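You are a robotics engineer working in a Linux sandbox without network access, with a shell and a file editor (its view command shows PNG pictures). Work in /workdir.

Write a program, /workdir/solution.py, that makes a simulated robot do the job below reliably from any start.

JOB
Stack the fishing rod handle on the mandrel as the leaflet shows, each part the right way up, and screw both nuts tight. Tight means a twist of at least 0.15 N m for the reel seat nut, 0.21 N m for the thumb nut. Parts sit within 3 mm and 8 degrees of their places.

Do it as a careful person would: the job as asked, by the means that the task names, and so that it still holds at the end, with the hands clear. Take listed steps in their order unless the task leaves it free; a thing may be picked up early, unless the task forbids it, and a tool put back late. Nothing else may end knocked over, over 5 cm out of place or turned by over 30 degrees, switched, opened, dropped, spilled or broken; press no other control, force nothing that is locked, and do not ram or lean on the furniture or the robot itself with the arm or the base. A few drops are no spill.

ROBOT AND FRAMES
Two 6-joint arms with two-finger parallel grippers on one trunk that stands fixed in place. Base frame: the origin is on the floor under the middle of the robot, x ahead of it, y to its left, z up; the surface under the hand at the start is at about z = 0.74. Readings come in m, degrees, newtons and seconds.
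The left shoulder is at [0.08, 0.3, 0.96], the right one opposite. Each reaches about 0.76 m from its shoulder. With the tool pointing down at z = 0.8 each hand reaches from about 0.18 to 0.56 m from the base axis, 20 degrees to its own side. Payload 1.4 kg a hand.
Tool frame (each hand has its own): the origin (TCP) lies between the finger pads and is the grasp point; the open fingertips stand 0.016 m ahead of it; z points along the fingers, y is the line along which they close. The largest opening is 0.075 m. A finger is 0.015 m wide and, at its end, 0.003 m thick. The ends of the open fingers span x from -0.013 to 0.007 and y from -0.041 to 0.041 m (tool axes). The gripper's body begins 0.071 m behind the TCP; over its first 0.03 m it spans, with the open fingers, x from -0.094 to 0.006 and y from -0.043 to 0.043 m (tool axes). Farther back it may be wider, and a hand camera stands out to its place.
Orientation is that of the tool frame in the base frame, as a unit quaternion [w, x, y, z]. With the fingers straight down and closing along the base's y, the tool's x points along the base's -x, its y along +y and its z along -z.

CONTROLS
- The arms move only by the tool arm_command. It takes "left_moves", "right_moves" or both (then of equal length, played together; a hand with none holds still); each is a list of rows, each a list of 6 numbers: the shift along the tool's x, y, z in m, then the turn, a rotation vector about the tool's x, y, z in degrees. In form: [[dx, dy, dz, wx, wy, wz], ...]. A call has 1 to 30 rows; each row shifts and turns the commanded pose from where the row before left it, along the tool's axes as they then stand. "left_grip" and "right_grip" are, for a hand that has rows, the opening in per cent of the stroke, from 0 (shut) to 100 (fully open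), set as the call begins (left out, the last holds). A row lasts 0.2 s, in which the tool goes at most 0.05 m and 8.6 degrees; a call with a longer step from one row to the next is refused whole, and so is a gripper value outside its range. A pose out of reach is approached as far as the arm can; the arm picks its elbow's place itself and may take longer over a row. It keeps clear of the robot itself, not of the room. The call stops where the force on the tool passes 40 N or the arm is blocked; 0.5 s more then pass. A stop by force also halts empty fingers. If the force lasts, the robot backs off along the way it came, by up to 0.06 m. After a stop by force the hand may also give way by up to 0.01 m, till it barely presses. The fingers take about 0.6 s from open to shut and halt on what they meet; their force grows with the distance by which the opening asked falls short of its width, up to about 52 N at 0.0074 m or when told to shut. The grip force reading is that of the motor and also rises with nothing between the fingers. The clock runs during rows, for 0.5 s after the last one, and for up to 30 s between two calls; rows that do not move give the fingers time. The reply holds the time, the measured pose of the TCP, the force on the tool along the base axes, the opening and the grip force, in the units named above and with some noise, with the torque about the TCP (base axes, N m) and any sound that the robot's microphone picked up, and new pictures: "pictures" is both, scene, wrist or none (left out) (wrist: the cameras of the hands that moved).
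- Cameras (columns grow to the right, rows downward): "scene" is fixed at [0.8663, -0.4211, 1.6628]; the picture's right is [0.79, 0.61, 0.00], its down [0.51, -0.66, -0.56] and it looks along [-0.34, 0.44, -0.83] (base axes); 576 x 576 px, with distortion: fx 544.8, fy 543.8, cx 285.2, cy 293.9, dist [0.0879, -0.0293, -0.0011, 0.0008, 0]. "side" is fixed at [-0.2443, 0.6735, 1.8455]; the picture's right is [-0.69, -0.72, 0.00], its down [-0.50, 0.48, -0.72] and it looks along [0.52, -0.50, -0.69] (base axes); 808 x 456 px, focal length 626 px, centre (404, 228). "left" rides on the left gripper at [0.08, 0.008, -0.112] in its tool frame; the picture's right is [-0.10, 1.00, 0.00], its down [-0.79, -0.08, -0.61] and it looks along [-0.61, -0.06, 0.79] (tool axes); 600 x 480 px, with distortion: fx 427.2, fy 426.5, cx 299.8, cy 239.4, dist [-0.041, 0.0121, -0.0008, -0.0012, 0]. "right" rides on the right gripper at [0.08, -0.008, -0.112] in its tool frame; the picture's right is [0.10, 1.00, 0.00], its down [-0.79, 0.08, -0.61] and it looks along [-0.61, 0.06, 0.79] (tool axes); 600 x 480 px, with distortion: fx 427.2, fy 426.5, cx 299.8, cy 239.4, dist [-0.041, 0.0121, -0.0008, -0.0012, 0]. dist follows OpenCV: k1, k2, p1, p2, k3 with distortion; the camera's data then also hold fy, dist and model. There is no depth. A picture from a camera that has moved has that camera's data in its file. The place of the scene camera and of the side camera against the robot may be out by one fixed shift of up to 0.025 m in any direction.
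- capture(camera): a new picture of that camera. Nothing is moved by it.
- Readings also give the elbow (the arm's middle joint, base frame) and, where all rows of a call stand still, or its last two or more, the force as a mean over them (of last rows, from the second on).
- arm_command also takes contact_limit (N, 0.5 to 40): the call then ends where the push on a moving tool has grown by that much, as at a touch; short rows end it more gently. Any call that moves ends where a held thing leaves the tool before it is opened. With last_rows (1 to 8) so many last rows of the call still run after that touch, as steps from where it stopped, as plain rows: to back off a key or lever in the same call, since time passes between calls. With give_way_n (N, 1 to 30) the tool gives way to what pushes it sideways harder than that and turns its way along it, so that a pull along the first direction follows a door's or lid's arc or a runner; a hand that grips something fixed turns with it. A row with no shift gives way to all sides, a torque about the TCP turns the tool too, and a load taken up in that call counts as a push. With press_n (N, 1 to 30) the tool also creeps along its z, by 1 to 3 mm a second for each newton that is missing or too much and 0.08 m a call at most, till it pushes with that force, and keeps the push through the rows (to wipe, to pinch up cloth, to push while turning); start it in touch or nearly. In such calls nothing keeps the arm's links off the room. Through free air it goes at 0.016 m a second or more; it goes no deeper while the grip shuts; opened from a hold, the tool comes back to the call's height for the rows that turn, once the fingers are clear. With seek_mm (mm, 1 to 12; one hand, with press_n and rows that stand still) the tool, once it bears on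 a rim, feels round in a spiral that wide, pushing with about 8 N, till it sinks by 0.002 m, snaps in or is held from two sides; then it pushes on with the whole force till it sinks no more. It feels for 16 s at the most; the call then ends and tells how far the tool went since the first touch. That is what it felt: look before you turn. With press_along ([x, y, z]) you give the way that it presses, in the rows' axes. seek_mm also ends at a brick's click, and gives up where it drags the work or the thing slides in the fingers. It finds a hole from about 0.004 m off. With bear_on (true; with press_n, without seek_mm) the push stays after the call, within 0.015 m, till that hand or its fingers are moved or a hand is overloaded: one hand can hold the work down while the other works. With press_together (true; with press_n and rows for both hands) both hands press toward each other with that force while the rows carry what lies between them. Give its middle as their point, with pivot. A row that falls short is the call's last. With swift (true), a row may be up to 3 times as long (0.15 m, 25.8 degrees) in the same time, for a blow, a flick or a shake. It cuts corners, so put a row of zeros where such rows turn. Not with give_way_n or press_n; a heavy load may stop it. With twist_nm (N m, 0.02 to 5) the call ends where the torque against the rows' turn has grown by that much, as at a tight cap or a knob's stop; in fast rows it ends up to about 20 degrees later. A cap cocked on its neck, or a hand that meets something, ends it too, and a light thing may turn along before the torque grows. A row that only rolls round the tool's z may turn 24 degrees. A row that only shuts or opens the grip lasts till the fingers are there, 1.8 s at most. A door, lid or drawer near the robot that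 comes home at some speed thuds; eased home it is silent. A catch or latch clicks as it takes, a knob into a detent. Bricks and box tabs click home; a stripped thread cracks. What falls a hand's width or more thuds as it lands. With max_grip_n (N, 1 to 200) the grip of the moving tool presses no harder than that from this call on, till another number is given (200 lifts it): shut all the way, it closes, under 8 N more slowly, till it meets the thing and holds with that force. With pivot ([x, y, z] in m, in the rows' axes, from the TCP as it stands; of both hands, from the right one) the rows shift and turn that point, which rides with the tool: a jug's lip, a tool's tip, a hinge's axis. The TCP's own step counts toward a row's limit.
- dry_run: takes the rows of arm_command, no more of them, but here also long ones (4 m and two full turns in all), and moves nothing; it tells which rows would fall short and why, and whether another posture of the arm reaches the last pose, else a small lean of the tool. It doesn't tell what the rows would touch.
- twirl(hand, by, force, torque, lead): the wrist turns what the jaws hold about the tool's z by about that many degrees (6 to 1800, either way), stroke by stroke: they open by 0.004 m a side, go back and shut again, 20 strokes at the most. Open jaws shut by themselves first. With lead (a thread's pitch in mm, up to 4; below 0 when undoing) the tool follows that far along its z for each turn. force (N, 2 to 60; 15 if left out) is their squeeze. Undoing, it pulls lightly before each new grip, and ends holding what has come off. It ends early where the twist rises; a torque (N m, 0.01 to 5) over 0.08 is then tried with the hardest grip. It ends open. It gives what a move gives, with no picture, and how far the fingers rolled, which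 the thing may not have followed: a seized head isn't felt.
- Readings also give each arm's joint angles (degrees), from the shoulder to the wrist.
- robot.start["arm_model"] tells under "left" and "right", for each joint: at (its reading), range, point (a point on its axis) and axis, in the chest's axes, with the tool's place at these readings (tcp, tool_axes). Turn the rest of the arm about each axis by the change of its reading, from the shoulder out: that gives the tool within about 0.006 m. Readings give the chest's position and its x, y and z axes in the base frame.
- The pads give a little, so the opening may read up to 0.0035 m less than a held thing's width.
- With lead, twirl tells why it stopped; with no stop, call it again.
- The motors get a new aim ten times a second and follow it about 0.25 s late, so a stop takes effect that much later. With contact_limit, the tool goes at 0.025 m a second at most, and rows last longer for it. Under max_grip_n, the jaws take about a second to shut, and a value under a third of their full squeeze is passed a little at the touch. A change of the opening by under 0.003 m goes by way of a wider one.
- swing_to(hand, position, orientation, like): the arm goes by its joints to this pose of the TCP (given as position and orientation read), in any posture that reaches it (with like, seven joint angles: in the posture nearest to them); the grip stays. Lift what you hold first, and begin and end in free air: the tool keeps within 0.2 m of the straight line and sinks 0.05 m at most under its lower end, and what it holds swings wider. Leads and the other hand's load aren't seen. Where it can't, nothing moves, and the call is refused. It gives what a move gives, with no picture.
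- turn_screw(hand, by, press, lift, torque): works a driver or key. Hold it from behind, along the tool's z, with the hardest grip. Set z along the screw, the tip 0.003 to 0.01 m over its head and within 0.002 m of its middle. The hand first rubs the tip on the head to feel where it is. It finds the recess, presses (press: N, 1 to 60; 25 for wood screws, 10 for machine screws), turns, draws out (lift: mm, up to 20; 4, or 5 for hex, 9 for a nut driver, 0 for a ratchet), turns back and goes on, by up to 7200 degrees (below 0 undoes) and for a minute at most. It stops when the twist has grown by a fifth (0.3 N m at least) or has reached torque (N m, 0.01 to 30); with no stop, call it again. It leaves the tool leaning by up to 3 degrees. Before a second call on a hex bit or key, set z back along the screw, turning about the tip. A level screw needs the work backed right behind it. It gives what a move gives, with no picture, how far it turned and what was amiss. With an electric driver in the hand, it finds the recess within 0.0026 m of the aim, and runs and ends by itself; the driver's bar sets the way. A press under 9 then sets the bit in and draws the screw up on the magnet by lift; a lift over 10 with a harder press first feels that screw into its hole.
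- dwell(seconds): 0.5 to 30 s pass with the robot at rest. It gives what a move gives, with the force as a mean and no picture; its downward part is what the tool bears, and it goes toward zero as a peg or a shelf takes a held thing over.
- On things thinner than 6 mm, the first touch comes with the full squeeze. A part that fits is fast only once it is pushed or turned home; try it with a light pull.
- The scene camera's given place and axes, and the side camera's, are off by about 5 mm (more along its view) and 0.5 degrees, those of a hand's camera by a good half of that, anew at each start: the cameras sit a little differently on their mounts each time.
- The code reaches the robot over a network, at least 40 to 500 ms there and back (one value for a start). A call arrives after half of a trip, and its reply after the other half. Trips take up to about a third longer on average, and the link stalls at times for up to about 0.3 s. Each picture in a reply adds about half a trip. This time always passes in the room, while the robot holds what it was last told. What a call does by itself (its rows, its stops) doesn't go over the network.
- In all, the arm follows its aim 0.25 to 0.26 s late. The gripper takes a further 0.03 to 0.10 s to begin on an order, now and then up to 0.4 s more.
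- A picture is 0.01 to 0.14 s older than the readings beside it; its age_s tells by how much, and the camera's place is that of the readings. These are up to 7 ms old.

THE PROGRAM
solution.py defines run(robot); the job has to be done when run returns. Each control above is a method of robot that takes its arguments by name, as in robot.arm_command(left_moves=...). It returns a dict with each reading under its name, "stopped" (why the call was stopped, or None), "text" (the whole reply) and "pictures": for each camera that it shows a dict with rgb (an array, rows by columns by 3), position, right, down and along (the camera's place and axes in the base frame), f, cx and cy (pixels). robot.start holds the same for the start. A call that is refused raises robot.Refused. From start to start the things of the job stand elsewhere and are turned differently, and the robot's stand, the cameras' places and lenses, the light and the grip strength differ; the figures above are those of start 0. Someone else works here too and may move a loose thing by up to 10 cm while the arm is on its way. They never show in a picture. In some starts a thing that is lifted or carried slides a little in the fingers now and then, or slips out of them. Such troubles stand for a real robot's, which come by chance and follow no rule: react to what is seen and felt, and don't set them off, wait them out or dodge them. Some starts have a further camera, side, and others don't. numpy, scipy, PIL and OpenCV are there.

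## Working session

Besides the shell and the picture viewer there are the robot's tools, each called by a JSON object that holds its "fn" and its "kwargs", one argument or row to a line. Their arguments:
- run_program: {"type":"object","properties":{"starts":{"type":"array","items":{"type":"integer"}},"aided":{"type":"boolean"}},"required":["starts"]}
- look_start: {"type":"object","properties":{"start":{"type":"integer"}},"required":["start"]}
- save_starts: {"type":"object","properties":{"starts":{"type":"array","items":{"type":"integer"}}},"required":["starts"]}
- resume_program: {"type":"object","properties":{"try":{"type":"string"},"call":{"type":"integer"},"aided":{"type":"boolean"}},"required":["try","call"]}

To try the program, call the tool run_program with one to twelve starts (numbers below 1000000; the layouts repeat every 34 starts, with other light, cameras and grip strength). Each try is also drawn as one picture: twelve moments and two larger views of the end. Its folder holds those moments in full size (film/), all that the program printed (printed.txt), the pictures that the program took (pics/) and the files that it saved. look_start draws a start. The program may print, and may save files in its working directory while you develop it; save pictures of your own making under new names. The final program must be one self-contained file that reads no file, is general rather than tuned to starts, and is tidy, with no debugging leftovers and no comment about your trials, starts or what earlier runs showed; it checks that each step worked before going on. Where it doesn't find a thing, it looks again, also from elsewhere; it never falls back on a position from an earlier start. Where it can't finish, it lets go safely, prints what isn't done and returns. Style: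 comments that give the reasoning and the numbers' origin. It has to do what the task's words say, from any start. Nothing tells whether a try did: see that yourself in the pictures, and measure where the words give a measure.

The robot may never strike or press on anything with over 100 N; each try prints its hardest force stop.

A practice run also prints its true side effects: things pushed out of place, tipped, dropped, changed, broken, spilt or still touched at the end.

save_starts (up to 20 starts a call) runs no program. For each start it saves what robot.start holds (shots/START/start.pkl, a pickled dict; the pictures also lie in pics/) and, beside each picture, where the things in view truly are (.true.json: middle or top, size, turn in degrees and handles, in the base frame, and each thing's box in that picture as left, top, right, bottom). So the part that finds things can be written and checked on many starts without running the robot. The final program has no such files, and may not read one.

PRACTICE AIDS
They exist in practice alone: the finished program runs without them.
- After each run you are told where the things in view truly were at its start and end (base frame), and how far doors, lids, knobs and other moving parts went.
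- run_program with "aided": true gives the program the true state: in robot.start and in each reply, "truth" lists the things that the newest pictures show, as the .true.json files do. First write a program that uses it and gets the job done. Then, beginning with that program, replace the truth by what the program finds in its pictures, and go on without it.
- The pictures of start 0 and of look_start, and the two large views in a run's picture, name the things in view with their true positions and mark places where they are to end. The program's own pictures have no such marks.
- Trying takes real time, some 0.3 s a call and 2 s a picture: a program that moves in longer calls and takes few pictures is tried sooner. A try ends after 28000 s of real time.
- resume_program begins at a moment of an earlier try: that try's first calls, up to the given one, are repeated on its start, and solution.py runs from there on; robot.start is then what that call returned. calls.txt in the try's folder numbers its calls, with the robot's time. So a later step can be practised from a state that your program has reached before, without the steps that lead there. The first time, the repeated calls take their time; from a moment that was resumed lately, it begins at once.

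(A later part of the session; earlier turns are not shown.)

```bash
cd /workdir && ls && wc -l src/*.py && cat src/i_job.py
```

```text
dev
pics
runs
shots
solution.py
src
src_022
src_033
src_034
src_036
src_037
src_038
start0
   280 src/a_head.py
   100 src/b_parts.py
   191 src/c_view.py
    94 src/d_kin.py
   112 src/e_arm.py
   146 src/f_find.py
   165 src/g_cal.py
   366 src/h_bench.py
   597 src/i_job.py
  2051 total


# ------------------------------------------------------------------ picking

ROD_CLEARING_TILT = 57  # from this tilt on, the gripper's body passes behind the rod


def with_corner(corner, yaw, tilt):
    """The tool's pose from that of the fingertips' lower corner, 16 mm ahead of the TCP and 5.5 mm aside."""
    return tool_pose(corner, yaw, tilt) @ pose([-5.5 * MM, 0, -16 * MM])


def grasp_pose(foot, low, yaw, tilt, lean=0.0):
    """The tool with its fingertips' lower corner low mm along a part that leans away from it by lean."""
    # Slanting fingers cover the axis with their corner just past it. Fingers that run along
    # the axis or square to it need half, or all, of their end's width of 10 mm more.
    past = np.interp(tilt + lean, [-122, -90, 0, 40, 58, 90], [-1, -5, -5, 0.5, 0.6, 5])
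    # Corners that close short of the axis squeeze a cone out ahead of them.
    past += 0.7 * (0 <= low < 1)
    low = low + np.interp(tilt + lean, [-122, -100, -45, -10, 58, 90, 140], [0, 10, 10, 0, 0, -2, 5])
    return with_corner(apply(leaning(foot, yaw, lean), [past * MM, 0, low * MM]), yaw, tilt)


@dataclass
class Plan:
    """How a part is to be picked up."""
    arm: Arm
    low: float  # this and the next three as in grasp_pose
    yaw: float
    tilt: float
    lean: float
    back: float  # how much farther off the hand hovers, to keep clear of the rod

    def grasp(self, foot, above=0.0):
        return grasp_pose(foot + above * UP, self.low, self.yaw, self.tilt, self.lean)

    def hover(self, foot):
        """From here the camera looks down on the part from 0.2 m, and the fingers don't hide it."""
        position = foot - (35 * MM + self.back) * heading(self.yaw) + 80 * MM * UP
        return tool_pose(position, self.yaw, min(self.tilt + 15, 36))

    def direct(self, bench):
        """Whether the part can go over the tip in this grip; 105 degrees is just past level fingers."""
        over_tip, tilt = bench.on_axis(TIP_Z + 20 * MM), self.tilt + self.lean
        return 40 <= tilt <= 105 and self.arm.reaches(grasp_pose(over_tip, self.low, self.arm.bearing(over_tip), tilt))


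def plan_pick(bench, part, failed, most_crowding):
    """The plan with the most room round the part and a free view of it, unlike those that failed."""
    foot, axis = bench.places[part], bench.axes[part]
    # The fingertips can reach below a thin part only while it lies on its strip.
    low = part.low if abs(foot[2] - STRIP_Z) < 4 * MM else max(part.low, 0.0)
    if axis[2] < -0.7:
        low = part.shape.height / MM - max(low, 3.0)
    obstacles = bench.obstacles([part], floor=part.shape.lowest(with_axis(foot, axis)) + min(low, 0) * MM)
    back = 30 * MM * (np.linalg.norm(foot - bench.places[MANDREL]) < 0.09)
    near = [(shape, at) for shape, at in bench.things([part]) if np.linalg.norm(at - foot) < 0.16]

    def cost(plan):
        # Best are a straight wrist, a short reach, and a slant of 52 degrees, near to that needed at the rod.
        again = sum(max(1 - abs(plan.yaw - other.yaw) / 30, 0) for other in failed)
        stretch = np.linalg.norm(foot - plan.arm.points[0])
        steeper = np.clip(52 - plan.tilt - plan.lean, -50, 15)
        return (abs(plan.yaw - plan.arm.bearing(foot)) / 100 + max(steeper / 15, -steeper / 60) + 3 * stretch
                + 10 * abs(axis @ heading(plan.yaw + 90)) + 2 * again)

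    def penalty(plan):
        grasp, hover = plan.grasp(foot), plan.hover(foot)
        if not plan.arm.reaches(grasp, *between(grasp, hover, 30 * MM, 90)):
            return np.inf
        crowding = (obstacles.crowding(hover, part.opening, 25 * MM)
                    + max(obstacles.crowding(grasp, gap, 14 * MM) for gap in (part.opening, 2 * part.shape.radius)))
        if crowding > most_crowding:
            return np.inf
        eye = apply(plan.grasp(foot, 18 * MM), [80 * MM, 0, -112 * MM])
        hidden = sum(shape.hides(part.shape.cloud() + foot - at, eye - at).mean() for shape, at in near)
        return crowding + 2 * hidden + 4 * (not plan.direct(bench))

    plans = []
    for arm, turn, tilt in product(bench.arms, range(-114, 115, 6), (58, 55, 52, 49, 46, 40, 25, 10, 0, -10)):
        yaw = arm.bearing(foot) + turn
        lean = (np.degrees(np.arctan2(axis @ heading(yaw), axis[2])) - 135) % 360 - 225
        # The fingers close square to the axis; only steep ones can be turned far by the last joint,
        # and only slanting ones can lay a part that stands upside down on its side.
        if (foot[1] * arm.sign > -0.12 and abs(axis @ heading(yaw + 90)) < 0.15 and (abs(turn) < 85 or tilt < 40)
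                and tilt + lean > -126):
            plans.append(Plan(arm, low, yaw, tilt, lean, back))
    total, plan = cheapest([(cost(plan), plan) for plan in plans], penalty)  #DEV
    say("plan", plan.arm.side, round(plan.yaw), round(plan.yaw - plan.arm.bearing(foot)), plan.tilt, round(plan.lean), round(penalty(plan), 2))  #DEV
    return plan  #DEV
    return cheapest([(cost(plan), plan) for plan in plans], penalty)[1]


def sight(bench, plan, part, foot, reach):
    """A sighting of the part near foot; someone may have moved it while the arm was on its way."""
    view = bench.look(plan.arm, part)
    seen = locate(view, part.shape, with_axis(foot, bench.axes[part]), reach, 10 * MM)
    fault = colour_fault(view, part, seen.frame)
    show(view, f"c{fault:.1f}", (part.shape, seen))  #DEV
    say("sight", round(seen.score, 2), round(fault, 2), (seen.frame[:3, 3] - foot) * 1e3)  #DEV
    if seen.score - 0.05 * fault < 0.55:
        bench.forget(part)
        raise Trouble("it isn't where it was")
    return Sighting(view, part, seen)


def pick(bench, part, plan):
    """Sights the part twice on the way down, grips it and lifts it."""
    arm, foot = plan.arm, bench.places[part]
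    bench.make_room(arm, foot)
    bench.travel(arm, plan.hover(foot), part.opening)
    first = sight(bench, plan, part, foot, 10 * MM)
    foot = along_ray(first.view, first.frame()[:3, 3], foot[2])
    try:
        # The second view has another slope, and so tells the part's height as this arm has it.
        arm.settle(plan.grasp(foot, 18 * MM), 4 * MM)
        second = sight(bench, plan, part, foot, 5 * MM)
        if bench.has_strayed(part) and is_overturned([first.view, second.view], part.shape, second.frame()):
            bench.note(part, part.shape.turned_over(leaning(foot, plan.yaw, plan.lean)))
            raise Trouble("it is the other way round")
        foot = triangulate([first, second], foot[2])
        say("foot", foot * 1e3, (foot - bench.places[part]) * 1e3)  #DEV
        keep(bench, "foot", foot)  #DEV
        surprise, bench.places[part] = foot - bench.places[part], foot
        if np.linalg.norm(surprise) > 10 * MM or abs(surprise[2]) > 5 * MM:
            raise Trouble("it stands elsewhere than planned")
        arm.settle(plan.grasp(foot, 4 * MM), 1.5 * MM)
        miss = arm.settle(plan.grasp(foot), 1.5 * MM)
        if 0 <= plan.low < 1 and miss < 5 * MM:
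            # A cone is held by its foot alone, with the very corners. These may touch the tray by now,
            # so only the level part of the miss is worked off.
            arm.settle(plan.grasp(foot, arm.true_pose()[2, 3] - plan.grasp(foot)[2, 3]), 0.5 * MM)
        # From here on the fingers may have moved it, so that a new attempt has to find it first.
        arm.origin = leaning(bench.forget(part), plan.yaw, plan.lean)
        if miss > 5 * MM:
            raise Trouble("the fingers don't get down round it")
        arm.close(part.squeeze)
        if not arm.holds(part):
            # Fingers that have shut may have ridden up into the bore: they stay shut till they are out.
            if arm.reading.gap > 2 * part.shape.bore:
                arm.open(part.opening)
            raise Trouble("the fingers didn't close on it")
        arm.load, arm.grip = part, inverse(arm.true_pose()) @ arm.origin
        arm.grip[1, 3] = 0.0  # closing centres it between the fingers
    finally:
        # A gentle start: a jerk would pull a lightly held cone out of the fingers.
        arm.correct(1.0)
        arm.move(*[moved(arm.true_pose(), rise * MM * UP) for rise in (4, 8, 14, 22, 45)], step=15 * MM)
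    arm.check_load()


def set_down(bench, arm, frame):
    """Lets go of the load with its foot and axis as in the frame."""
    part, release = arm.load, frame @ inverse(arm.grip)
    bench.make_room(arm, frame[:3, 3])
    bench.travel(arm, moved(release, 45 * MM * UP))
    arm.move(release, step=8 * MM)
    arm.open(part.opening)
    bench.note(part, frame)
    arm.move(moved(release, 45 * MM * UP), step=15 * MM)


def handy_place(bench, plan):
    """A free place on the table for the load, with its top, if it lies, as far from the arm as can be."""
    arm, obstacles = plan.arm, bench.obstacles(floor=TABLE_Z)
    # A part that was upside down is laid on its side; the gripper's body then just clears the table.
    lean = max(plan.lean, -87.0)
    z = TABLE_Z - arm.load.shape.lowest(leaning((0, 0, 0), 0, lean))

    def penalty(frame):
        release, spot = frame @ inverse(arm.grip), frame[:3, 3]
        if not arm.reaches(release, moved(release, 45 * MM * UP), grasp_pose(spot, 0, arm.bearing(spot), 52)):
            return np.inf
        return obstacles.crowding(release, arm.load.opening, 50 * MM, arm)

    spots = [np.array([x, y * arm.sign, z]) for x in (0.34, 0.38, 0.42, 0.46) for y in np.arange(0.06, 0.45, 0.04)]
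    return cheapest([(abs(turn) / (50 if lean >= 0 else -10), leaning(spot, arm.bearing(spot) + turn, lean))
                     for spot in spots for turn in range(-110, 111, 10)], penalty)[1]


def rake(bench, part):
    """Draws a part that the fingers can't get round 35 mm into the open, with their shut tips."""
    shape, frame = part.shape, with_axis(bench.places[part], bench.axes[part])
    obstacles, middle = bench.obstacles([part], floor=shape.lowest(frame)), apply(frame, shape.middle)

    def room(way):
        return sum(np.hypot(*(obstacles.points - middle - far * MM * way).T[:2]).min() for far in (10, 35))

    way = max(map(heading, range(0, 360, 15)), key=room)
    # The tips' corner goes 3 mm into the bore of a standing part, or behind the ridge of a lying one.
    if abs(frame[2, 2]) > 0.6:
        corner = middle + shape.height / 2 * np.sign(frame[2, 2]) * frame[:3, 2] - 3 * MM * UP
    else:
        corner = middle + shape.radius * (0.7 * UP - 0.5 * way)

    def stroke(arm, turn, tilt):
        start = with_corner(corner, arm.bearing(corner) + turn, tilt)
        return [moved(start, (far * way + up * UP) * MM) for far, up in ((0, 50), (0, 12), (0, 0), (35, 0), (35, 50))]

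    def penalty(option):
        stops = stroke(*option)
        crowding = max(obstacles.crowding(stop, 0.0, 14 * MM) for stop in stops)
        return crowding if crowding < COLLIDING and option[0].reaches(*stops[::2]) else np.inf

    options = [(abs(turn) / 100 + abs(tilt - 35) / 50, (arm, turn, tilt))
               for arm, turn, tilt in product(bench.arms, range(-60, 61, 15), (10, 30, 45, 55))]
    arm, *slant = cheapest(options, penalty)[1]
    say("plan rake", arm.side, slant, way)  #DEV
    above, near, *drawing, clear = stroke(arm, *slant)
    bench.make_room(arm, corner)
    bench.travel(arm, above, 0.0)
    bench.forget(part)
    arm.settle(near, 1.5 * MM)
    arm.move(*drawing, step=3 * MM)
    arm.move(clear, step=15 * MM)


# ----------------------------------------------------------------- stacking

def tilt_of(frame):
    return np.degrees(np.arccos(-frame[2, 2]))


def pitch_needed(arm, foot):
    """By how much the fingers must rise, or sink, on the load's way down to foot."""
    tool = arm.carrying(foot, 0)
    # The gripper's body, 66 mm behind the TCP, has to miss the rod.
    least = ROD_CLEARING_TILT if (TIP_Z - tool[2, 3]) * -tool[2, 2] > 64 * MM else 0
    # At that tilt the camera is level with the fingertips, and it sinks by 3 mm a degree.
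    most = ROD_CLEARING_TILT + 2 + (foot[2] + arm.load.low * MM - FLANGE_Z) / (3.5 * MM)
    return np.clip(tilt_of(tool), least, most) - tilt_of(tool)


def watch_pose(bench, arm, yaw):
    """Where the other hand's camera sees the tip from below, square to the working hand."""
    yaw += 90 * arm.sign
    return tool_pose(bench.on_axis(0.975) - 110 * MM * heading(yaw), yaw, 50)


def plan_stacking(bench, arm):
    """The yaw at which the hand has most room, down at the load's place in the stack."""
    part = arm.load
    home = bench.on_axis(part.home_z)
    obstacles = bench.obstacles(but=[MANDREL] + PARTS[:PARTS.index(part)])

    def penalty(yaw):
        release = arm.carrying(home, yaw, pitch_needed(arm, home))
        if not (arm.reaches(release, arm.carrying(bench.on_axis(TIP_Z + 10 * MM), yaw))
                and arm.other.reaches(watch_pose(bench, arm, yaw))):
            return 20.0
        return sum(obstacles.crowding(drawn_back(release, back, back), part.opening, 14 * MM) for back in (0, 20 * MM))

    return cheapest([(abs(turn) / 50, arm.bearing(home) + turn) for turn in range(-30, 31, 10)], penalty)[1]


def measure(bench, arm, post, top):
    """Updates the load's pose in the fingers; returns where this arm has the post's top.

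    Each camera tells only what lies across its line of sight, and it tells that against
    the post in the same picture, so the error in the camera's own place drops out.
    """
    shape = arm.load.shape
    own, side = (bench.look(hand, MANDREL, SEAT) for hand in (arm, arm.other))
    misses = []
    for view in own, side:
        across = sight_axes(view, top)[0]
        seen = locate(view, post.shape, pose(top), 6 * MM, 2 * MM)
        misses.append(across * (across @ (seen.frame[:3, 3] - top)) * (seen.score > 0.45))
        view.post = seen  #DEV
    top = top + misses[0]
    side.nudge = misses[0] - misses[1]
    # Between flat pads a part can slide, and turn about the line along which they close.
    pitches = np.radians(np.arange(-20, 21, 5))[:, None] * arm.true_pose()[:3, 1]
    front = locate(own, shape, arm.held(), 3 * MM, 7 * MM, pitches)
    if front.score < 0.65:
        slid = locate(own, shape, moved(arm.held(), -12 * MM * UP), 6 * MM, 14 * MM, pitches)
        front = slid if slid.score > front.score + 0.1 else front
    flank = locate(side, shape, front.frame, 7 * MM, 2.5 * MM)
    # Level fingers are far from the postures of the calibration, and the arm may be out by a centimetre.
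    if tilt_of(arm.true_pose()) > 70:
        farther = locate(side, shape, front.frame, 15 * MM, 7 * MM)
        flank = farther if farther.score > flank.score + 0.1 else flank
    across, up, _ = sight_axes(side, top)
    shift, ray = flank.frame[:3, 3] - front.frame[:3, 3], sight_axes(own, top)[2]
    deeper = ray * (across @ shift) / (across @ ray)
    side.nudge = side.nudge - up * (up @ (shift - deeper))
    both = fit([own, side], shape, moved(front.frame, deeper), [MM] * 3 + [0.05] * 3, (2, 2, 1.5))
    change = difference(both.frame, arm.held())  #DEV
    say("measure", np.array([own.post.score, side.post.score, front.score, flank.score, both.score]) * 100, np.array(misses)[:, :2].ravel() * 1e3, change[0] * 1e3, np.degrees(change[1]))  #DEV
    keep(bench, "held", (both.frame, top))  #DEV
    for view in own, side: show(view, "held", (shape, both), (post.shape, Fit(pose(top), None, view.post.score, 0, 0)))  #DEV
    if front.score < 0.5:
        raise Trouble("it sits askew in the fingers")
    if post is TIP and bench.has_strayed(arm.load) and is_overturned([own, side], shape, both.frame):
        arm.grip, arm.origin = shape.turned_over(arm.grip), shape.turned_over(arm.origin)
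        raise Trouble("it is upside down")
    arm.grip = inverse(arm.true_pose()) @ both.frame
    return top


def align(bench, arm, post, top, yaw):
    """Brings the load upright over the post; returns where this arm has the post's top."""
    for height in [arm.load.slack] * (post is TIP) + [7 * MM] * 3:
        before = arm.carrying(top + height * UP, yaw)
        arm.settle(before, 2 * MM)
        arm.check_load()
        top = measure(bench, arm, post, top)
        shift, turn = difference(arm.carrying(top + 7 * MM * UP, yaw), before)
        # The readings are good for a small correction; a larger one needs another look.
        if np.linalg.norm(shift) < 4 * MM and np.linalg.norm(turn) < np.radians(7):
            break
    # The bores leave 0.7 to 0.9 mm all round their posts.
    arm.settle(arm.carrying(top + 3 * MM * UP, yaw), 0.7 * MM)
    return top


def wiggle(arm, frame, first, last):
    """Presses down with 2 N while a sideways force, growing from first to last (N), goes twice round."""
    forces = [size * heading(angle) for size, angle in zip(np.linspace(first, last, 12), range(0, 720, 60))]
    arm.move(*[arm.pushing(frame, force - 2.0 * UP) for force in forces + [0.0]])
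    arm.check_load()


def slide(arm, top, yaw, until, pitch):
    """Takes the load's foot down over a post till it is about that far below the top; tells if it got there."""
    def depth():
        return top[2] - arm.held()[2, 3]

    def path(down):
        # From 20 mm on, the post holds the part upright, so it turns between the pads.
        return arm.carrying(top - down * UP, yaw, np.interp(down, [20 * MM, 60 * MM], [0, pitch]))

    side_forces = [(0.2, 1.0), (0.8, 1.4), (1.2, 1.8)]
    for _ in range(12):
        before = depth()
        # Short steps at the mouth: a part that catches there is pressed with 1 N for each 2 mm.
        goal = min(until, max(before, 0) + (7 * MM if before < 9 * MM else 3 * before))
        arm.move(*[path(down) for down in np.arange(goal, before, -20 * MM)[::-1]],
                 step=np.clip(before / 2, 3 * MM, 21 * MM))
        arm.check_load()
        stalled = depth() < (max(before, 0) + goal) / 2
        say("slide", round(before * 1e3, 1), round(depth() * 1e3, 1), round(until * 1e3, 1), int(stalled), (arm.held()[:2, 3] - top[:2]) * 1e3)  #DEV
        if np.linalg.norm(arm.held()[:2, 3] - top[:2]) > 10 * MM:
            break
        # Sag, and the part's turn between the pads, leave the depth a few mm in doubt.
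        if depth() > max(until - (10 if stalled else 4) * MM, 5.5 * MM):
            return True
        if stalled:
            if not side_forces:
                break
            wiggle(arm, path(depth()), *side_forces.pop(0))
    return False


def slip_over(bench, arm, post, top, yaw, end_z):
    """Slips the load over a post and down to end_z; returns where this arm has the post's top."""
    top = np.r_[top[:2], post.z]
    for _ in range(4):
        top = align(bench, arm, post, top, yaw)
        if slide(arm, top, yaw, post.z - end_z, pitch_needed(arm, bench.on_axis(end_z))):
            return top
        arm.move(arm.true_pose(), arm.carrying(top + 7 * MM * UP, yaw), step=8 * MM)
        arm.check_load()
    raise Trouble("it doesn't go on")


def stack(bench, arm):
    """Carries the load to the mandrel and down as far as it slides."""
    part = arm.load
    yaw = plan_stacking(bench, arm)
    top = bench.on_axis(TIP_Z)
    try:
        for hand in bench.inner_arm_first():
            if hand is arm:
                bench.travel(arm, arm.carrying(top + (part.slack + 13 * MM) * UP, yaw))
            else:
                bench.go_and_wait(hand, watch_pose(bench, arm, yaw))
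        if part.post is BARREL:
            top = slip_over(bench, arm, TIP, top, yaw, BARREL.z + 10 * MM)
        # Fingers that reach below a thin part let it go with their corners level with the stack.
        slip_over(bench, arm, part.post, top, yaw, part.rest_z + max(-part.low, 0.0) * MM)
        slipped = False
    except Trouble as trouble:
        if np.linalg.norm((arm.true_pose()[:3, 3] - top)[:2]) > 40 * MM:
            raise
        if arm.load:
            arm.move(moved(arm.true_pose(), max(TIP_Z + 35 * MM - arm.held()[2, 3], 0) * UP), step=10 * MM)
            raise
        print(f"{part.name}: {trouble}")
        slipped = True
    let_go(arm, part)
    # In the stack a part shares its rims with its neighbours, so less is asked than of a loose one.
    if not any(likeness_on_rod(bench, hand, part) > 0.42 for hand in (arm, arm.other)):
        raise Trouble("it isn't on the rod")
    # A part that leaves the fingers may go down the rod by itself. But a thin one is hard to
    # tell from the top of the stack, so the bench has to be free of it too.
    if slipped and bench.find_among(part, bench.arrivals(part)):
        raise Trouble("it fell beside the rod")
    bench.places[part] = bench.on_axis(part.home_z)


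def let_go(arm, part):
    """Opens, and draws back slantwise so that the fingers leave the rod and the camera the table."""
    arm.open(part.opening)
    arm.correct()
    arm.move(drawn_back(arm.true_pose(), 40 * MM, 25 * MM), step=15 * MM)


def likeness_on_rod(bench, arm, part):
    """0 to 1: how well the part shows at the height to which it slides."""
    foot = bench.on_axis(part.rest_z)
    if np.linalg.norm(arm.true_pose()[:3, 3] - foot - part.low * MM * UP) > 0.085:
        bench.make_room(arm, foot)
        bench.travel(arm, drawn_back(grasp_pose(foot, part.low, arm.bearing(foot), 55), 50 * MM, 25 * MM), part.opening)
    view = bench.look(arm, MANDREL)
    seen = locate(view, part.shape, pose(foot + MM * UP), 4 * MM, 3 * MM)
    show(view, "home", (part.shape, seen))  #DEV
    say("home", part.name, round(seen.score, 2), (seen.frame[:3, 3] - foot) * 1e3, round(colour_fault(view, part, seen.frame), 2))  #DEV
    return seen.score - 0.2 * colour_fault(view, part, seen.frame)


# ----------------------------------------------------------------- screwing

RUNNING_SQUEEZE = 25  # N: enough for the twist to show when the nut seats


class Screwing:
    """Runs a nut down by swinging the whole hand round the rod, stroke by stroke."""

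    def __init__(self, bench, nut):
        self.bench, self.nut = bench, nut
        self.foot = bench.on_axis(nut.rest_z)
        # The arm nearer to the mandrel has the wider swing.
        self.arm = bench.nearer_arm(self.foot)
        self.holder = self.arm.other if nut.post is BARREL else None
        self.holder_yaw = 80 * self.arm.sign
        # The swing is as wide as the wrist allows, and keeps a right angle from the holding hand.
        swing = [yaw for yaw in self.arm.bearing(self.foot) + np.arange(-58, 55, 4)
                 if self.arm.reaches(self.at(yaw)) and not (self.holder and abs(yaw - self.holder_yaw) < 90)]
        self.first, self.last = max(swing), min(swing)

    def at(self, yaw):
        return grasp_pose(self.foot, self.nut.low, yaw, 50 if self.holder else 55)

    def arc(self, start, end):
        return np.linspace(start, end, int(abs(end - start) / 7.5) + 2)[1:]

    def run(self):
        arm, holder = self.arm, self.holder
        try:
            if holder:
                self.hold_seat()
            else:
                self.bench.park(arm.other)
            self.bench.travel(arm, drawn_back(self.at(self.first), 40 * MM, 25 * MM), self.nut.opening)
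            arm.settle(self.at(self.first), 1.5 * MM)
            self.run_down()
        finally:
            let_go(arm, self.nut)
            if holder:
                holder.open(50 * MM)
                holder.move(drawn_back(holder.true_pose(), 65 * MM, 20 * MM), step=15 * MM)

    def hold_seat(self):
        """The seat is loose on the rod: level fingers hold its collar, under the other hand."""
        holder, collar = self.holder, self.bench.on_axis(SEAT.home_z)
        holds = [drawn_back(grasp_pose(collar, low, self.holder_yaw, 88), -8 * MM) for low in (3.0, 5.0, 1.0, 7.0)]
        self.bench.travel(holder, drawn_back(holds[0], 60 * MM, 10 * MM), 50 * MM)
        for hold in holds:
            holder.settle(hold, 1.5 * MM)
            holder.close(200)
            say("holder gap", holder.reading.gap)  #DEV
            # The trim ring below is 4 mm wider than the collar, the insert above 2 mm narrower.
            if -1.8 * MM < holder.reading.gap - 2 * SEAT.shape.radius < 1.5 * MM:
                return
            holder.open(50 * MM)
        raise Trouble("the seat's collar can't be held")

    def regrip(self, squeeze):
        """Opens, swings back to the stroke's beginning, and closes at the nut's present height."""
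        arm = self.arm
        if self.holder and not self.holder.holds(SEAT):
            raise Trouble("the seat's collar left the fingers")
        arm.open(2 * self.nut.shape.radius + 11 * MM)
        arm.move(*[self.at(angle) for angle in self.arc(self.yaw_now(), self.first)], rest=CALM)
        view = self.bench.look(arm, self.nut, MANDREL)
        seen = locate(view, self.nut.shape, pose(self.foot), 4 * MM, 2.5 * MM)
        show(view, "nut", (self.nut.shape, seen))  #DEV
        say("nut", round(seen.score, 2), (seen.frame[:3, 3] - self.foot) * 1e3, round((self.foot[2] - self.nut.home_z) * 1e3, 1), true_now(self.nut.name), true_now("reel seat"))  #DEV
        if seen.score > 0.6:
            self.foot[2] = max((self.foot[2] + seen.frame[2, 3]) / 2, self.nut.home_z - MM)
        if np.linalg.norm(difference(self.at(self.first), arm.true_pose())[0]) > 2 * MM:
            arm.correct()
            arm.settle(self.at(self.first), 1.5 * MM)
        arm.close(squeeze)

    def yaw_now(self):
        closing = self.arm.true_pose()[:3, 1]
        return np.degrees(np.arctan2(-closing[0], closing[1]))

    def run_down(self):
        arm, nut = self.arm, self.nut
        # Twice the strokes that the thread's length needs: the nut lags the fingers a little.
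        strokes = (nut.rest_z - nut.home_z) / (nut.thread.pitch * MM) * 360 / (self.first - self.last)
        for stroke in range(int(2 * strokes)):
            self.regrip(RUNNING_SQUEEZE)
            # A push of 2 N makes the thread bite.
            press = 2.0 * (stroke < 2 or self.foot[2] > nut.rest_z - MM)
            aims = [arm.pushing(self.at(angle), -press * UP) for angle in self.arc(self.first, self.last)]
            stopped = arm.move(*aims, twist_nm=0.15)
            self.foot[2] -= 0.9 * nut.thread.pitch * MM * (self.first - self.yaw_now()) / 360
            say("stroke", round(self.first - self.yaw_now()), arm.reading.torque[2], stopped)  #DEV
            if (stopped or stroke > 1.25 * strokes) and self.tighten():
                if self.foot[2] > nut.home_z + 5 * MM:
                    raise Trouble("it is fast before its seat")
                return
        raise Trouble("it doesn't get tight")

    def tighten(self):
        """Turns on with the hardest grip, 1.5 degrees at a time; tells whether the twist came and stayed."""
        self.regrip(200)
        turned, beyond = 0.0, [0.0]
        while turned < 50:
            # The reading holds up to 0.1 N m of joint friction; as much again is margin.
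            turned += 1.5 * (beyond[-1] < 0.2)
            self.arm.move(self.at(self.first - turned))
            beyond.append(self.arm.reading.torque[2] - self.nut.thread.tight)
            say("tighten", turned, self.arm.reading.torque[2], round(self.first - self.yaw_now(), 1), true_now(self.nut.name), true_now("reel seat"))  #DEV
            # The second case is that of pads that creep round before the full margin is reached.
            if min(beyond[-3:]) >= 0.2 or min(beyond[-8:]) > 0.12:
                return True
        return False


# ------------------------------------------------------------------ the job

def fit_part(bench, part):
    """Gets one part from the bench onto the handle, starting over if a step fails."""
    tried = []
    for attempt in range(15):
        say("==", part.name)  #DEV
        try:
            for arm in bench.arms:
                if arm.load:
                    set_down(bench, arm, arm.origin)
            if part not in bench.places:
                bench.search(part)
            try:
                # At first the fingers may not touch anything else; if raking is no help, they may graze it.
                plan = plan_pick(bench, part, tried, min(6.5 + 1.5 * attempt, COLLIDING))
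            except Trouble:
                rake(bench, part)
                continue
            tried.append(plan)
            pick(bench, part, plan)
            if plan.direct(bench):
                return stack(bench, plan.arm)
            set_down(bench, plan.arm, handy_place(bench, plan))
            bench.forget(part)  # it may tip or roll as the fingers let go
        except Lost:
            raise
        except Trouble as trouble:
            print(f"{part.name}: {trouble}")
    raise Trouble("all attempts failed")


def screw_tight(bench, nut):
    screwing = Screwing(bench, nut)
    for _ in range(3):
        try:
            return screwing.run()
        except Trouble as trouble:
            print(f"{nut.name}: {trouble}")
    raise Trouble("three attempts failed")


def run(robot):
    robot = spy(robot)  #DEV
    bench = Bench(robot)
    to_do = list(PARTS)
    try:
        bench.survey()
        while to_do:
            fit_part(bench, to_do[0])
            if to_do[0].thread:
                screw_tight(bench, to_do[0])
            to_do.pop(0)
        print("All parts are stacked and both nuts are tight.")
    except (Trouble, robot.Refused) as trouble:
        print(f"Stopped: {trouble}. Not done: {', '.join(part.name for part in to_do)}.")
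    for arm in bench.arms:
        try:
            if arm.load:
                set_down(bench, arm, arm.origin)
            bench.park(arm)
        except (Trouble, robot.Refused) as trouble:
            print(f"The {arm.side} hand isn't parked: {trouble}.")
```

```bash
cd /workdir && cat src/h_bench.py && grep -n PLINTH src/*.py
```

```text
# ---------------------------------------------------------------- the bench

def cheapest(options, penalty):
    """Of (cost, option) pairs, the total and the option with the least cost plus penalty."""
    best = np.inf, None
    for cost, option in sorted(options, key=lambda pair: pair[0]):
        if cost >= best[0]:
            break
        best = min(best, (cost + penalty(option), option), key=lambda pair: pair[0])
    if best[1] is None:
        raise Trouble("there is no free way within reach")
    return best


def drawn_back(frame, back, up=0.0):
    """The tool's pose moved level against the way its fingers point, and up."""
    return moved(frame, back * unit(np.cross(UP, frame[:3, 1])) + up * UP)


COLLIDING = 16  # the crowding of a hand that touches two things, or is some millimetres inside one


class Obstacles:
    """Clouds of points that a hand has to keep clear of."""

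    def __init__(self, clouds, floor):
        self.points, self.floor = np.vstack(clouds), floor
        self.firsts = np.cumsum([0] + [len(cloud) for cloud in clouds[:-1]])

    def crowding(self, frame, gap, margin, carrier=None):
        """0 with the margin kept to all things, 1 for each at half of it, 8 for each that is touched."""
        hand = hand_model(round(gap / MM))
        points = apply(inverse(frame), self.points)
        distance = hand.distance(points)
        if carrier and carrier.load:
            distance = np.minimum(distance, carrier.load.shape.distance(apply(inverse(carrier.grip), points)))
        # With the fingers raised, the camera hangs about as low as their tips.
        over_floor = apply(frame, hand.pieces[-1])[:, 2].min() - self.floor
        rooms = np.r_[np.minimum.reduceat(distance, self.firsts), over_floor]
        return (np.maximum(2 - 2 * rooms / margin, 0) ** 3).sum()


# Poses as x, y, z, yaw, tilt for the left arm. From the lookouts the two cameras cover the
# bench, and each joint turns far enough for its error to show.
LOOKOUTS = [(0.40, 0.32, 0.94, 0, 25), (0.36, 0.30, 0.90, -10, 45), (0.30, 0.30, 0.90, 15, 0),
            (0.33, 0.19, 0.95, 25, 25), (0.30, 0.20, 0.92, -45, 5), (0.36, 0.20, 0.96, -40, 28),
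            (0.40, 0.24, 0.95, -85, 20)]
PARKED = (0.32, 0.34, 0.95, 0, 30)
UNWOUND = (0.36, 0.22, 0.92, -15, 25)
SURE = 0.66  # the likeness from which a thing is taken for the part; edges of trays and strips get up to 0.6
CALM = 3  # still rows after a fast move: the arm trails by 0.26 s, and a picture is up to 0.14 s old


class Bench:
    """Knows what stands where, finds it again, and gets the hands round it."""

    def __init__(self, robot):
        self.robot = robot
        self.left, self.right = self.arms = Arm(robot, "left"), Arm(robot, "right")
        self.left.other, self.right.other = self.right, self.left
        self.places = {}  # the foot of each thing that isn't in a hand
        self.axes = dict.fromkeys(PARTS, UP)  # from foot to top; it differs for a part that has fallen over
        self.last_seen = {}
        self.finds = []  # each part that a search has found, with its middle
        self.laid_out, self.first_overviews = {}, []  # the places and the fixed cameras' views after the survey
        self.blocks = []  # clouds of the tops of the mandrel's base, the strips and the trays

    def on_axis(self, z):
        """The point of the mandrel's axis at that height."""
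        return np.r_[self.places[MANDREL][:2], z]

    def nearer_arm(self, spot):
        return self.left if spot[1] > 0 else self.right

    def inner_arm_first(self):
        """The hand that is nearer to the mandrel may be in the other's way."""
        return sorted(self.arms, key=lambda arm: np.linalg.norm((arm.true_pose()[:3, 3] - self.on_axis(0))[:2]))

    def forget(self, part):
        """Marks the part's place as unknown; returns the old one."""
        self.last_seen[part] = self.places.pop(part)
        return self.last_seen[part]

    def has_strayed(self, part):
        """Whether the part had to be searched for, and so may have turned over."""
        return any(other is part for other, _ in self.finds)

    def things(self, but=()):
        """The shape and the foot of each thing whose place is known, save some."""
        return [(ROD if part is MANDREL else part.shape, foot) for part, foot in self.places.items() if part not in but]

    def obstacles(self, but=(), hand=None, floor=TRAY_Z):
        """All that stands out above a floor, save some things, and perhaps a hand."""
        clouds = [top for top in self.blocks if top[0, 2] > floor + 2 * MM]
        clouds += [shape.cloud() + foot for shape, foot in self.things(but)]
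        return Obstacles(clouds + ([hand.cloud()] if hand else []), min(floor, TRAY_Z))

    def look(self, arm, *at):
        """A new view, in which all known things but those looked at count as screens."""
        picture = self.robot.capture(camera=arm.side)["pictures"][arm.side]
        return HandView(picture, arm, self.things(at))

    def overviews(self):
        """The fixed cameras' views, always with both arms, and so their shadows, in the same pose."""
        for arm in self.inner_arm_first():
            self.park(arm)
            arm.settle(arm.mirrored(*PARKED), MM)
        cameras = [name for name in ("scene", "side") if name in self.robot.start["pictures"]]
        return [View(self.robot.capture(camera=name)["pictures"][name], self.arms) for name in cameras]

    def route(self, arm, goal, gap):
        """Stops on a way through free air: straight if that is clear, else drawn back or over things."""
        obstacles = self.obstacles(hand=arm.other)
        # A wrist that is turned far one way has to pass a middle pose to get far the other way.
        anchors = {"here": arm.true_pose(), "goal": goal, "middle": arm.mirrored(*UNWOUND)}
        here, there, unwound = ((anchor, 0, 0) for anchor in anchors)

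        def frame_at(stop):
            anchor, back, rise = stop
            return drawn_back(anchors[anchor], back, rise)

        def ways_out(anchor):
            # A hand passes over the rings at 0.82 m, the reel seat at 0.90 m and the mandrel at 1.07 m.
            heights = (0.82, 0.90, 1.07) if arm.load else (0.90, 1.07)
            for rise in [0] + [z - anchors[anchor][2, 3] for z in heights]:
                if rise >= 0:
                    yield from ([(anchor, back, rise)] for back in (0, 80 * MM))
                elif arm.load:
                    yield [(anchor, 80 * MM, 0), (anchor, 80 * MM, rise)]

        @lru_cache(maxsize=None)
        def leg(start, end):
            return between(frame_at(start), frame_at(end), 15 * MM, 6)

        def leg_cost(start, end):
            # A load crosses the bench low: from a height it would scatter the other parts, or roll away.
            first, second = frame_at(start)[:3, 3], frame_at(end)[:3, 3]
            exposure = np.hypot(*(second - first)[:2]) * ((first[2] + second[2]) / 2 - TABLE_Z)
            return 0.2 * len(leg(start, end)) + 400 * exposure * (arm.load is not None)

        @lru_cache(maxsize=None)
        def leg_penalty(start, end):
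            frames = leg(start, end)
            at_first, *crowding = [obstacles.crowding(frame, gap, 30 * MM, arm) for frame in [frame_at(here)] + frames]
            if max(crowding) > at_first + COLLIDING:
                return np.inf
            return sum(crowding) + 100 * sum(not arm.reaches(at) for at in frames[:-1 if end == there else None][::-5])

        routes = [list(dict.fromkeys([here, *out, *middle, *into[::-1], there]))
                  for out, middle, into in product(ways_out("here"), ([], [unwound]), ways_out("goal"))]
        best = cheapest([(sum(map(leg_cost, route, route[1:])), route) for route in routes],
                        lambda route: sum(map(leg_penalty, route, route[1:])))[1]
        say("travel", arm.side, [round(frame_at(stop)[2, 3], 2).item() for stop in best], np.array(list(map(leg_penalty, best, best[1:]))))  #DEV
        return [frame_at(stop) for stop in best[1:]]

    def travel(self, arm, goal, gap=None):
        stopped = arm.move(*self.route(arm, goal, max(arm.reading.gap, gap or 0)), step=35 * MM, rest=CALM, gap=gap)
        for hand in self.arms:
            hand.check_load()
        if stopped:
            raise Trouble(stopped)
        arm.correct()

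    def visit(self, arm, lookout):
        """Takes an empty hand to a lookout if that is in reach and clear; tells whether it got there."""
        if not arm.reaches(lookout) or self.obstacles().crowding(lookout, arm.WIDEST, 25 * MM):
            return False
        try:
            self.make_room(arm, lookout[:3, 3])
            self.travel(arm, lookout, arm.WIDEST)
        except Trouble:
            return False
        return True

    def park(self, arm):
        self.go_and_wait(arm, arm.mirrored(*PARKED))

    def make_room(self, arm, spot):
        """Parks the other hand if it waits within a hand's length of where this one is to work."""
        if np.linalg.norm((arm.other.true_pose()[:3, 3] - spot)[:2]) < 0.24:
            self.park(arm.other)

    def go_and_wait(self, arm, goal):
        """Takes an empty hand to a pose, unless it is about there."""
        shift, turn = difference(goal, arm.true_pose())
        if np.linalg.norm(shift) > 15 * MM or np.linalg.norm(turn) > np.radians(5):
            self.travel(arm, goal, arm.WIDEST)

    def survey(self):
        """Finds the kit, and calibrates both arms on it."""
        views = []
        at_start = [self.look(arm) for arm in self.arms]
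        self.right.move(self.right.mirrored(*PARKED))
        for arm, first in zip(self.arms, at_start):
            own = [first]
            for lookout in LOOKOUTS:
                arm.move(arm.mirrored(*lookout), rest=CALM)
                own.append(self.look(arm))
            arm.move(arm.mirrored(*PARKED))
            arm.mount = find_mount(own)
            arm.set_errors(np.r_[np.zeros(6), arm.mount, np.zeros(3)])
            views += own
        kit = PARTS + [MANDREL]
        found = [detect(view, kit) for view in views]
        # At first the views disagree by centimetres, too much to tell the two cork rings apart.
        calibrate(self.arms, [seen for own in found for seen in assign(own, kit) if seen.part.shape is not CORK])
        sightings = assign(sum(found, []), kit)
        self.places = calibrate(self.arms, sightings)
        say("missing", [p.name for p in kit if p not in self.places])  #DEV
        if MANDREL not in self.places:
            raise Lost("no mandrel was seen from any lookout")
        self.add_block(views, BASE, self.on_axis(BASE_Z))
        for arm in self.arms:
            sightings += self.circle_mandrel(arm)
        self.places = calibrate(self.arms, sightings)
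        keep(self, "survey", sightings)  #DEV
        for part in PARTS:
            if part not in self.places:
                views += self.search(part)
            if self.places[part][2] > STRIP_Z - 3 * MM:
                self.add_block(views, STRIP, self.places[part])
        self.add_trays(views)
        self.laid_out, self.first_overviews = dict(self.places), self.overviews()
        for view in self.first_overviews:
            register(view, self.things())

    def add_block(self, views, block, place):
        self.blocks.append(apply(leaning(place, block_yaw(views, block, place), 0), block.cloud()))

    def add_trays(self, views):
        """The parts on a tray stand round its middle, less than 0.1 m from each other."""
        raised = np.float32([self.places[part][:2] for part in PARTS if self.places[part][2] > TRAY_Z - 4 * MM])
        groups = fclusterdata(raised, 0.1, "distance")
        for group in set(groups):
            self.add_block(views, TRAY, np.r_[cv2.minAreaRect(raised[groups == group])[0], TRAY_Z])

    def circle_mandrel(self, arm):
        """Sightings of the upright rod's foot and tip, from the postures that the work needs."""
        sightings = []
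        for turn, z in ((35, 0.87), (35, 1.04), (0, 1.04), (-35, 1.04), (-35, 0.87)):
            yaw = arm.bearing(self.on_axis(z)) - turn * arm.sign
            position = self.on_axis(z) - 70 * MM * heading(yaw)
            if not any(self.visit(arm, tool_pose(position, yaw, tilt)) for tilt in (52, 62)):
                continue
            view = self.look(arm, MANDREL)
            if z > TIP_Z:
                seen, above = find_tip(view, self.on_axis(TIP_Z), 12 * MM), TIP_Z - FLANGE_Z
            else:
                flange = locate(view, MANDREL.shape, pose(self.places[MANDREL]), 10 * MM, 10 * MM)
                seen, above = fit([view], ROD, flange.frame, [2 * MM] * 3 + [0.01] * 3), 0.0
            show(view, "mandrel", (TIP.shape if above else MANDREL.shape, seen))  #DEV
            if seen.score > 0.5:
                sightings.append(Sighting(view, MANDREL, seen, above, plumb=True))
        self.park(arm)
        return sightings

    def search(self, part):
        """Finds a part where something has changed, or else by looking all over; returns the views of it."""
        views = self.find_among(part, chain(self.arrivals(part), self.look_all_over(part)))
        if not views:
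            raise Lost(f"no {part.name} is in sight")
        return views

    def find_among(self, part, suspects):
        """Inspects the suspects in turn and notes the part's place; returns the views of it, if any."""
        best = 0.0, None, []
        for middle, credit in suspects:
            score, frame, views = self.inspect(part, middle)
            # A find that has come to nothing before is believed less each time.
            again = sum(other is part and np.linalg.norm(middle - at) < 15 * MM for other, at in self.finds)
            best = max(best, (score + credit - 0.04 * again, frame, views), key=lambda found: found[0])
            if best[0] > SURE:
                break
        merit, frame, views = best
        if merit < SURE - 0.08:
            return []
        self.finds.append((part, apply(frame, part.shape.middle)))
        self.note(part, frame)
        return views

    def arrivals(self, part):
        """Yields the spots that the fixed cameras suspect, each with the credit that this gives it."""
        if not self.first_overviews:
            return
        shifted = [each for each, foot in self.laid_out.items() if self.places.get(each) is not foot]
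        gone = [(each.shape, self.laid_out[each]) for each in [part] + shifted]
        come = [(each.shape, self.places[each]) for each in shifted if each in self.places]
        answer = sum(arrival_map(before, view.rgb, gone, come, part)
                     for before, view in zip(self.first_overviews, self.overviews()))
        keep(self, "arrivals", ([(p.name, self.laid_out[p], self.places.get(p)) for p in shifted], [(p.name, f) for p, f in self.places.items()]))  #DEV
        say("arrivals", *[f"{s[:2] * 1e3}{h:.2f}" for s, h in zip(*peaks(answer, BENCH_PLAN, 0.06, 12))][:5])  #DEV
        # A part gives 0.5 to 0.8 in each camera that sees it, the rest of a shadow about 0.3 in all.
        for spot, height in list(zip(*peaks(answer, BENCH_PLAN, 0.2, 12)))[:5]:
            yield spot, np.interp(height, [0.3, 1.0], [0, 0.2])

    def look_all_over(self, part):
        """Yields what the hand cameras suspect, first round where the part or one like it was."""
        seen_at = {**self.last_seen, **self.places}
        akin = min(seen_at, key=lambda other: (other.shape is not part.shape, abs(other.stacked - part.stacked)))
        hint = seen_at[akin]
        spots = [np.array([x, y, TRAY_Z]) for x in (0.36, 0.55) for y in (-0.36, -0.18, 0.0, 0.18, 0.36)]
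        spots.sort(key=lambda spot: np.linalg.norm(spot - hint))
        yielded = []
        if part in self.last_seen:
            yield hint + part.shape.middle, 0.0
        for turn, spot in [*product((0, 40, -40), [hint]), *product((-30, 30), spots)]:
            arm = self.nearer_arm(spot)
            yaw = arm.bearing(spot) - turn * arm.sign
            # From here the spot shows in the half of the picture that the fingers leave free.
            if not self.visit(arm, tool_pose(np.r_[spot[:2], 0.88] - 90 * MM * heading(yaw), yaw, 18)):
                continue
            view = self.look(arm)
            for middle in self.suspects(view, part):
                if all(np.linalg.norm(middle - other) > 12 * MM for other in yielded):
                    yielded.append(middle)
                    yield middle, 0.0

    def suspects(self, view, part):
        """The middles of unknown things in the view that are rather like the part, the likelier first."""
        found = []
        around = lattice((heading(0), 9 * MM, 3 * MM), (heading(90), 9 * MM, 3 * MM))
        for spot in rims(view):
            if self.is_new(view, spot) and np.percentile(part.faults(view.colours(spot + around)), 20) < 1.5:
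                seen = any_way_up(view, part, spot)[0]
                found.append((likeness(part, [view], [seen]), apply(seen.frame, part.shape.middle)))
                say("search", part.name, round(found[-1][0], 2), found[-1][1] * 1e3)  #DEV
        found.sort(key=lambda pair: -pair[0])
        return [middle for score, middle in found[:3] if score > SURE - 0.1 and self.is_new(view, middle)]

    def is_new(self, view, point):
        """Whether the line of sight through a point passes by all things that are known."""
        return all(np.linalg.norm(along_ray(view, point, middle[2]) - middle) > 17 * MM
                   for middle in (foot + part.shape.middle for part, foot in self.places.items()))

    def inspect(self, part, middle):
        """Looks at a suspect from up to three sides; returns its likeness to the part, its frame and the views."""
        views, arm = [], self.nearer_arm(middle)
        for turns, tilts in ((40, 25, 60), (30, 45, 15)), ((0, -12, 12), (8, 25, 45)), ((-40, -25, -60), (30, 45, 15)):
            # With the fingers pointing at it from this far, it shows in the free half of the picture.
            lookouts = (tool_pose(middle, arm.bearing(middle) + turn, tilt) @ pose(-off * UP)
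                        for turn, tilt, off in product(turns, tilts, (0.1, 0.15)))
            if any(self.visit(arm, lookout) for lookout in lookouts):
                views.append(self.look(arm))
        if len(views) < 2:
            return 0.0, None, []
        score, frame = examine(views, part, middle)
        for own in views: show(own, f"exam {score:.2f}", (part.shape, locate(own, part.shape, frame, 2 * MM, 2 * MM)))  #DEV
        keep(self, "inspect", (len(views), middle, [(p.name, f) for p, f in self.places.items()]))  #DEV
        say("inspect", len(views), round(score, 2), apply(frame, part.shape.middle) * 1e3, frame[:3, 2] * 10, round(part.shape.lowest(frame) * 1e3, 1), true_now(part.name))  #DEV
        # The burl rings differ in colour alone.
        twins = [other for other in PARTS if other.shape is part.shape]
        by_colour = min(twins, key=lambda other: sum(colour_fault(view, other, frame) for view in views))
        return score * (by_colour.name == part.name), frame, views

    def note(self, part, frame):
        """Takes a frame as the part's place and axis."""
        shape, foot = part.shape, frame[:3, 3]
        # Of a plain ring, the top is the end that is up, or else the one away from the arm.
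        if shape.reversible and frame[:3, 2] @ (2 * UP + heading(self.nearer_arm(foot).bearing(foot))) < 0:
            frame = shape.turned_over(frame)
        # The heights of what it can rest on are known better than the cameras tell its own.
        gaps = np.array([TABLE_Z, TRAY_Z, BASE_Z, part.level]) - shape.lowest(frame)
        self.places[part] = frame[:3, 3] + np.clip(min(gaps, key=abs), -4 * MM, 4 * MM) * UP
        self.axes[part] = UP if frame[2, 2] > 0.99 else frame[:3, 2]
src/a_head.py:37:PLINTH = (0.180, 0.870)  # x of the front and z of the top of the robot's plinth, with a margin
src/c_view.py:60:        if camera[0, 3] < PLINTH[0]:  # it looks over the plinth's front edge
src/c_view.py:61:            (ahead, _, up), (edge, height) = (points - camera[:3, 3]).T, PLINTH - camera[:3:2, 3]
src/e_arm.py:103:            if (camera[:, ::2] < PLINTH).all(1).any() or np.hypot(*(camera - self.points[0]).T[:2]).min() < 70 * MM:
```

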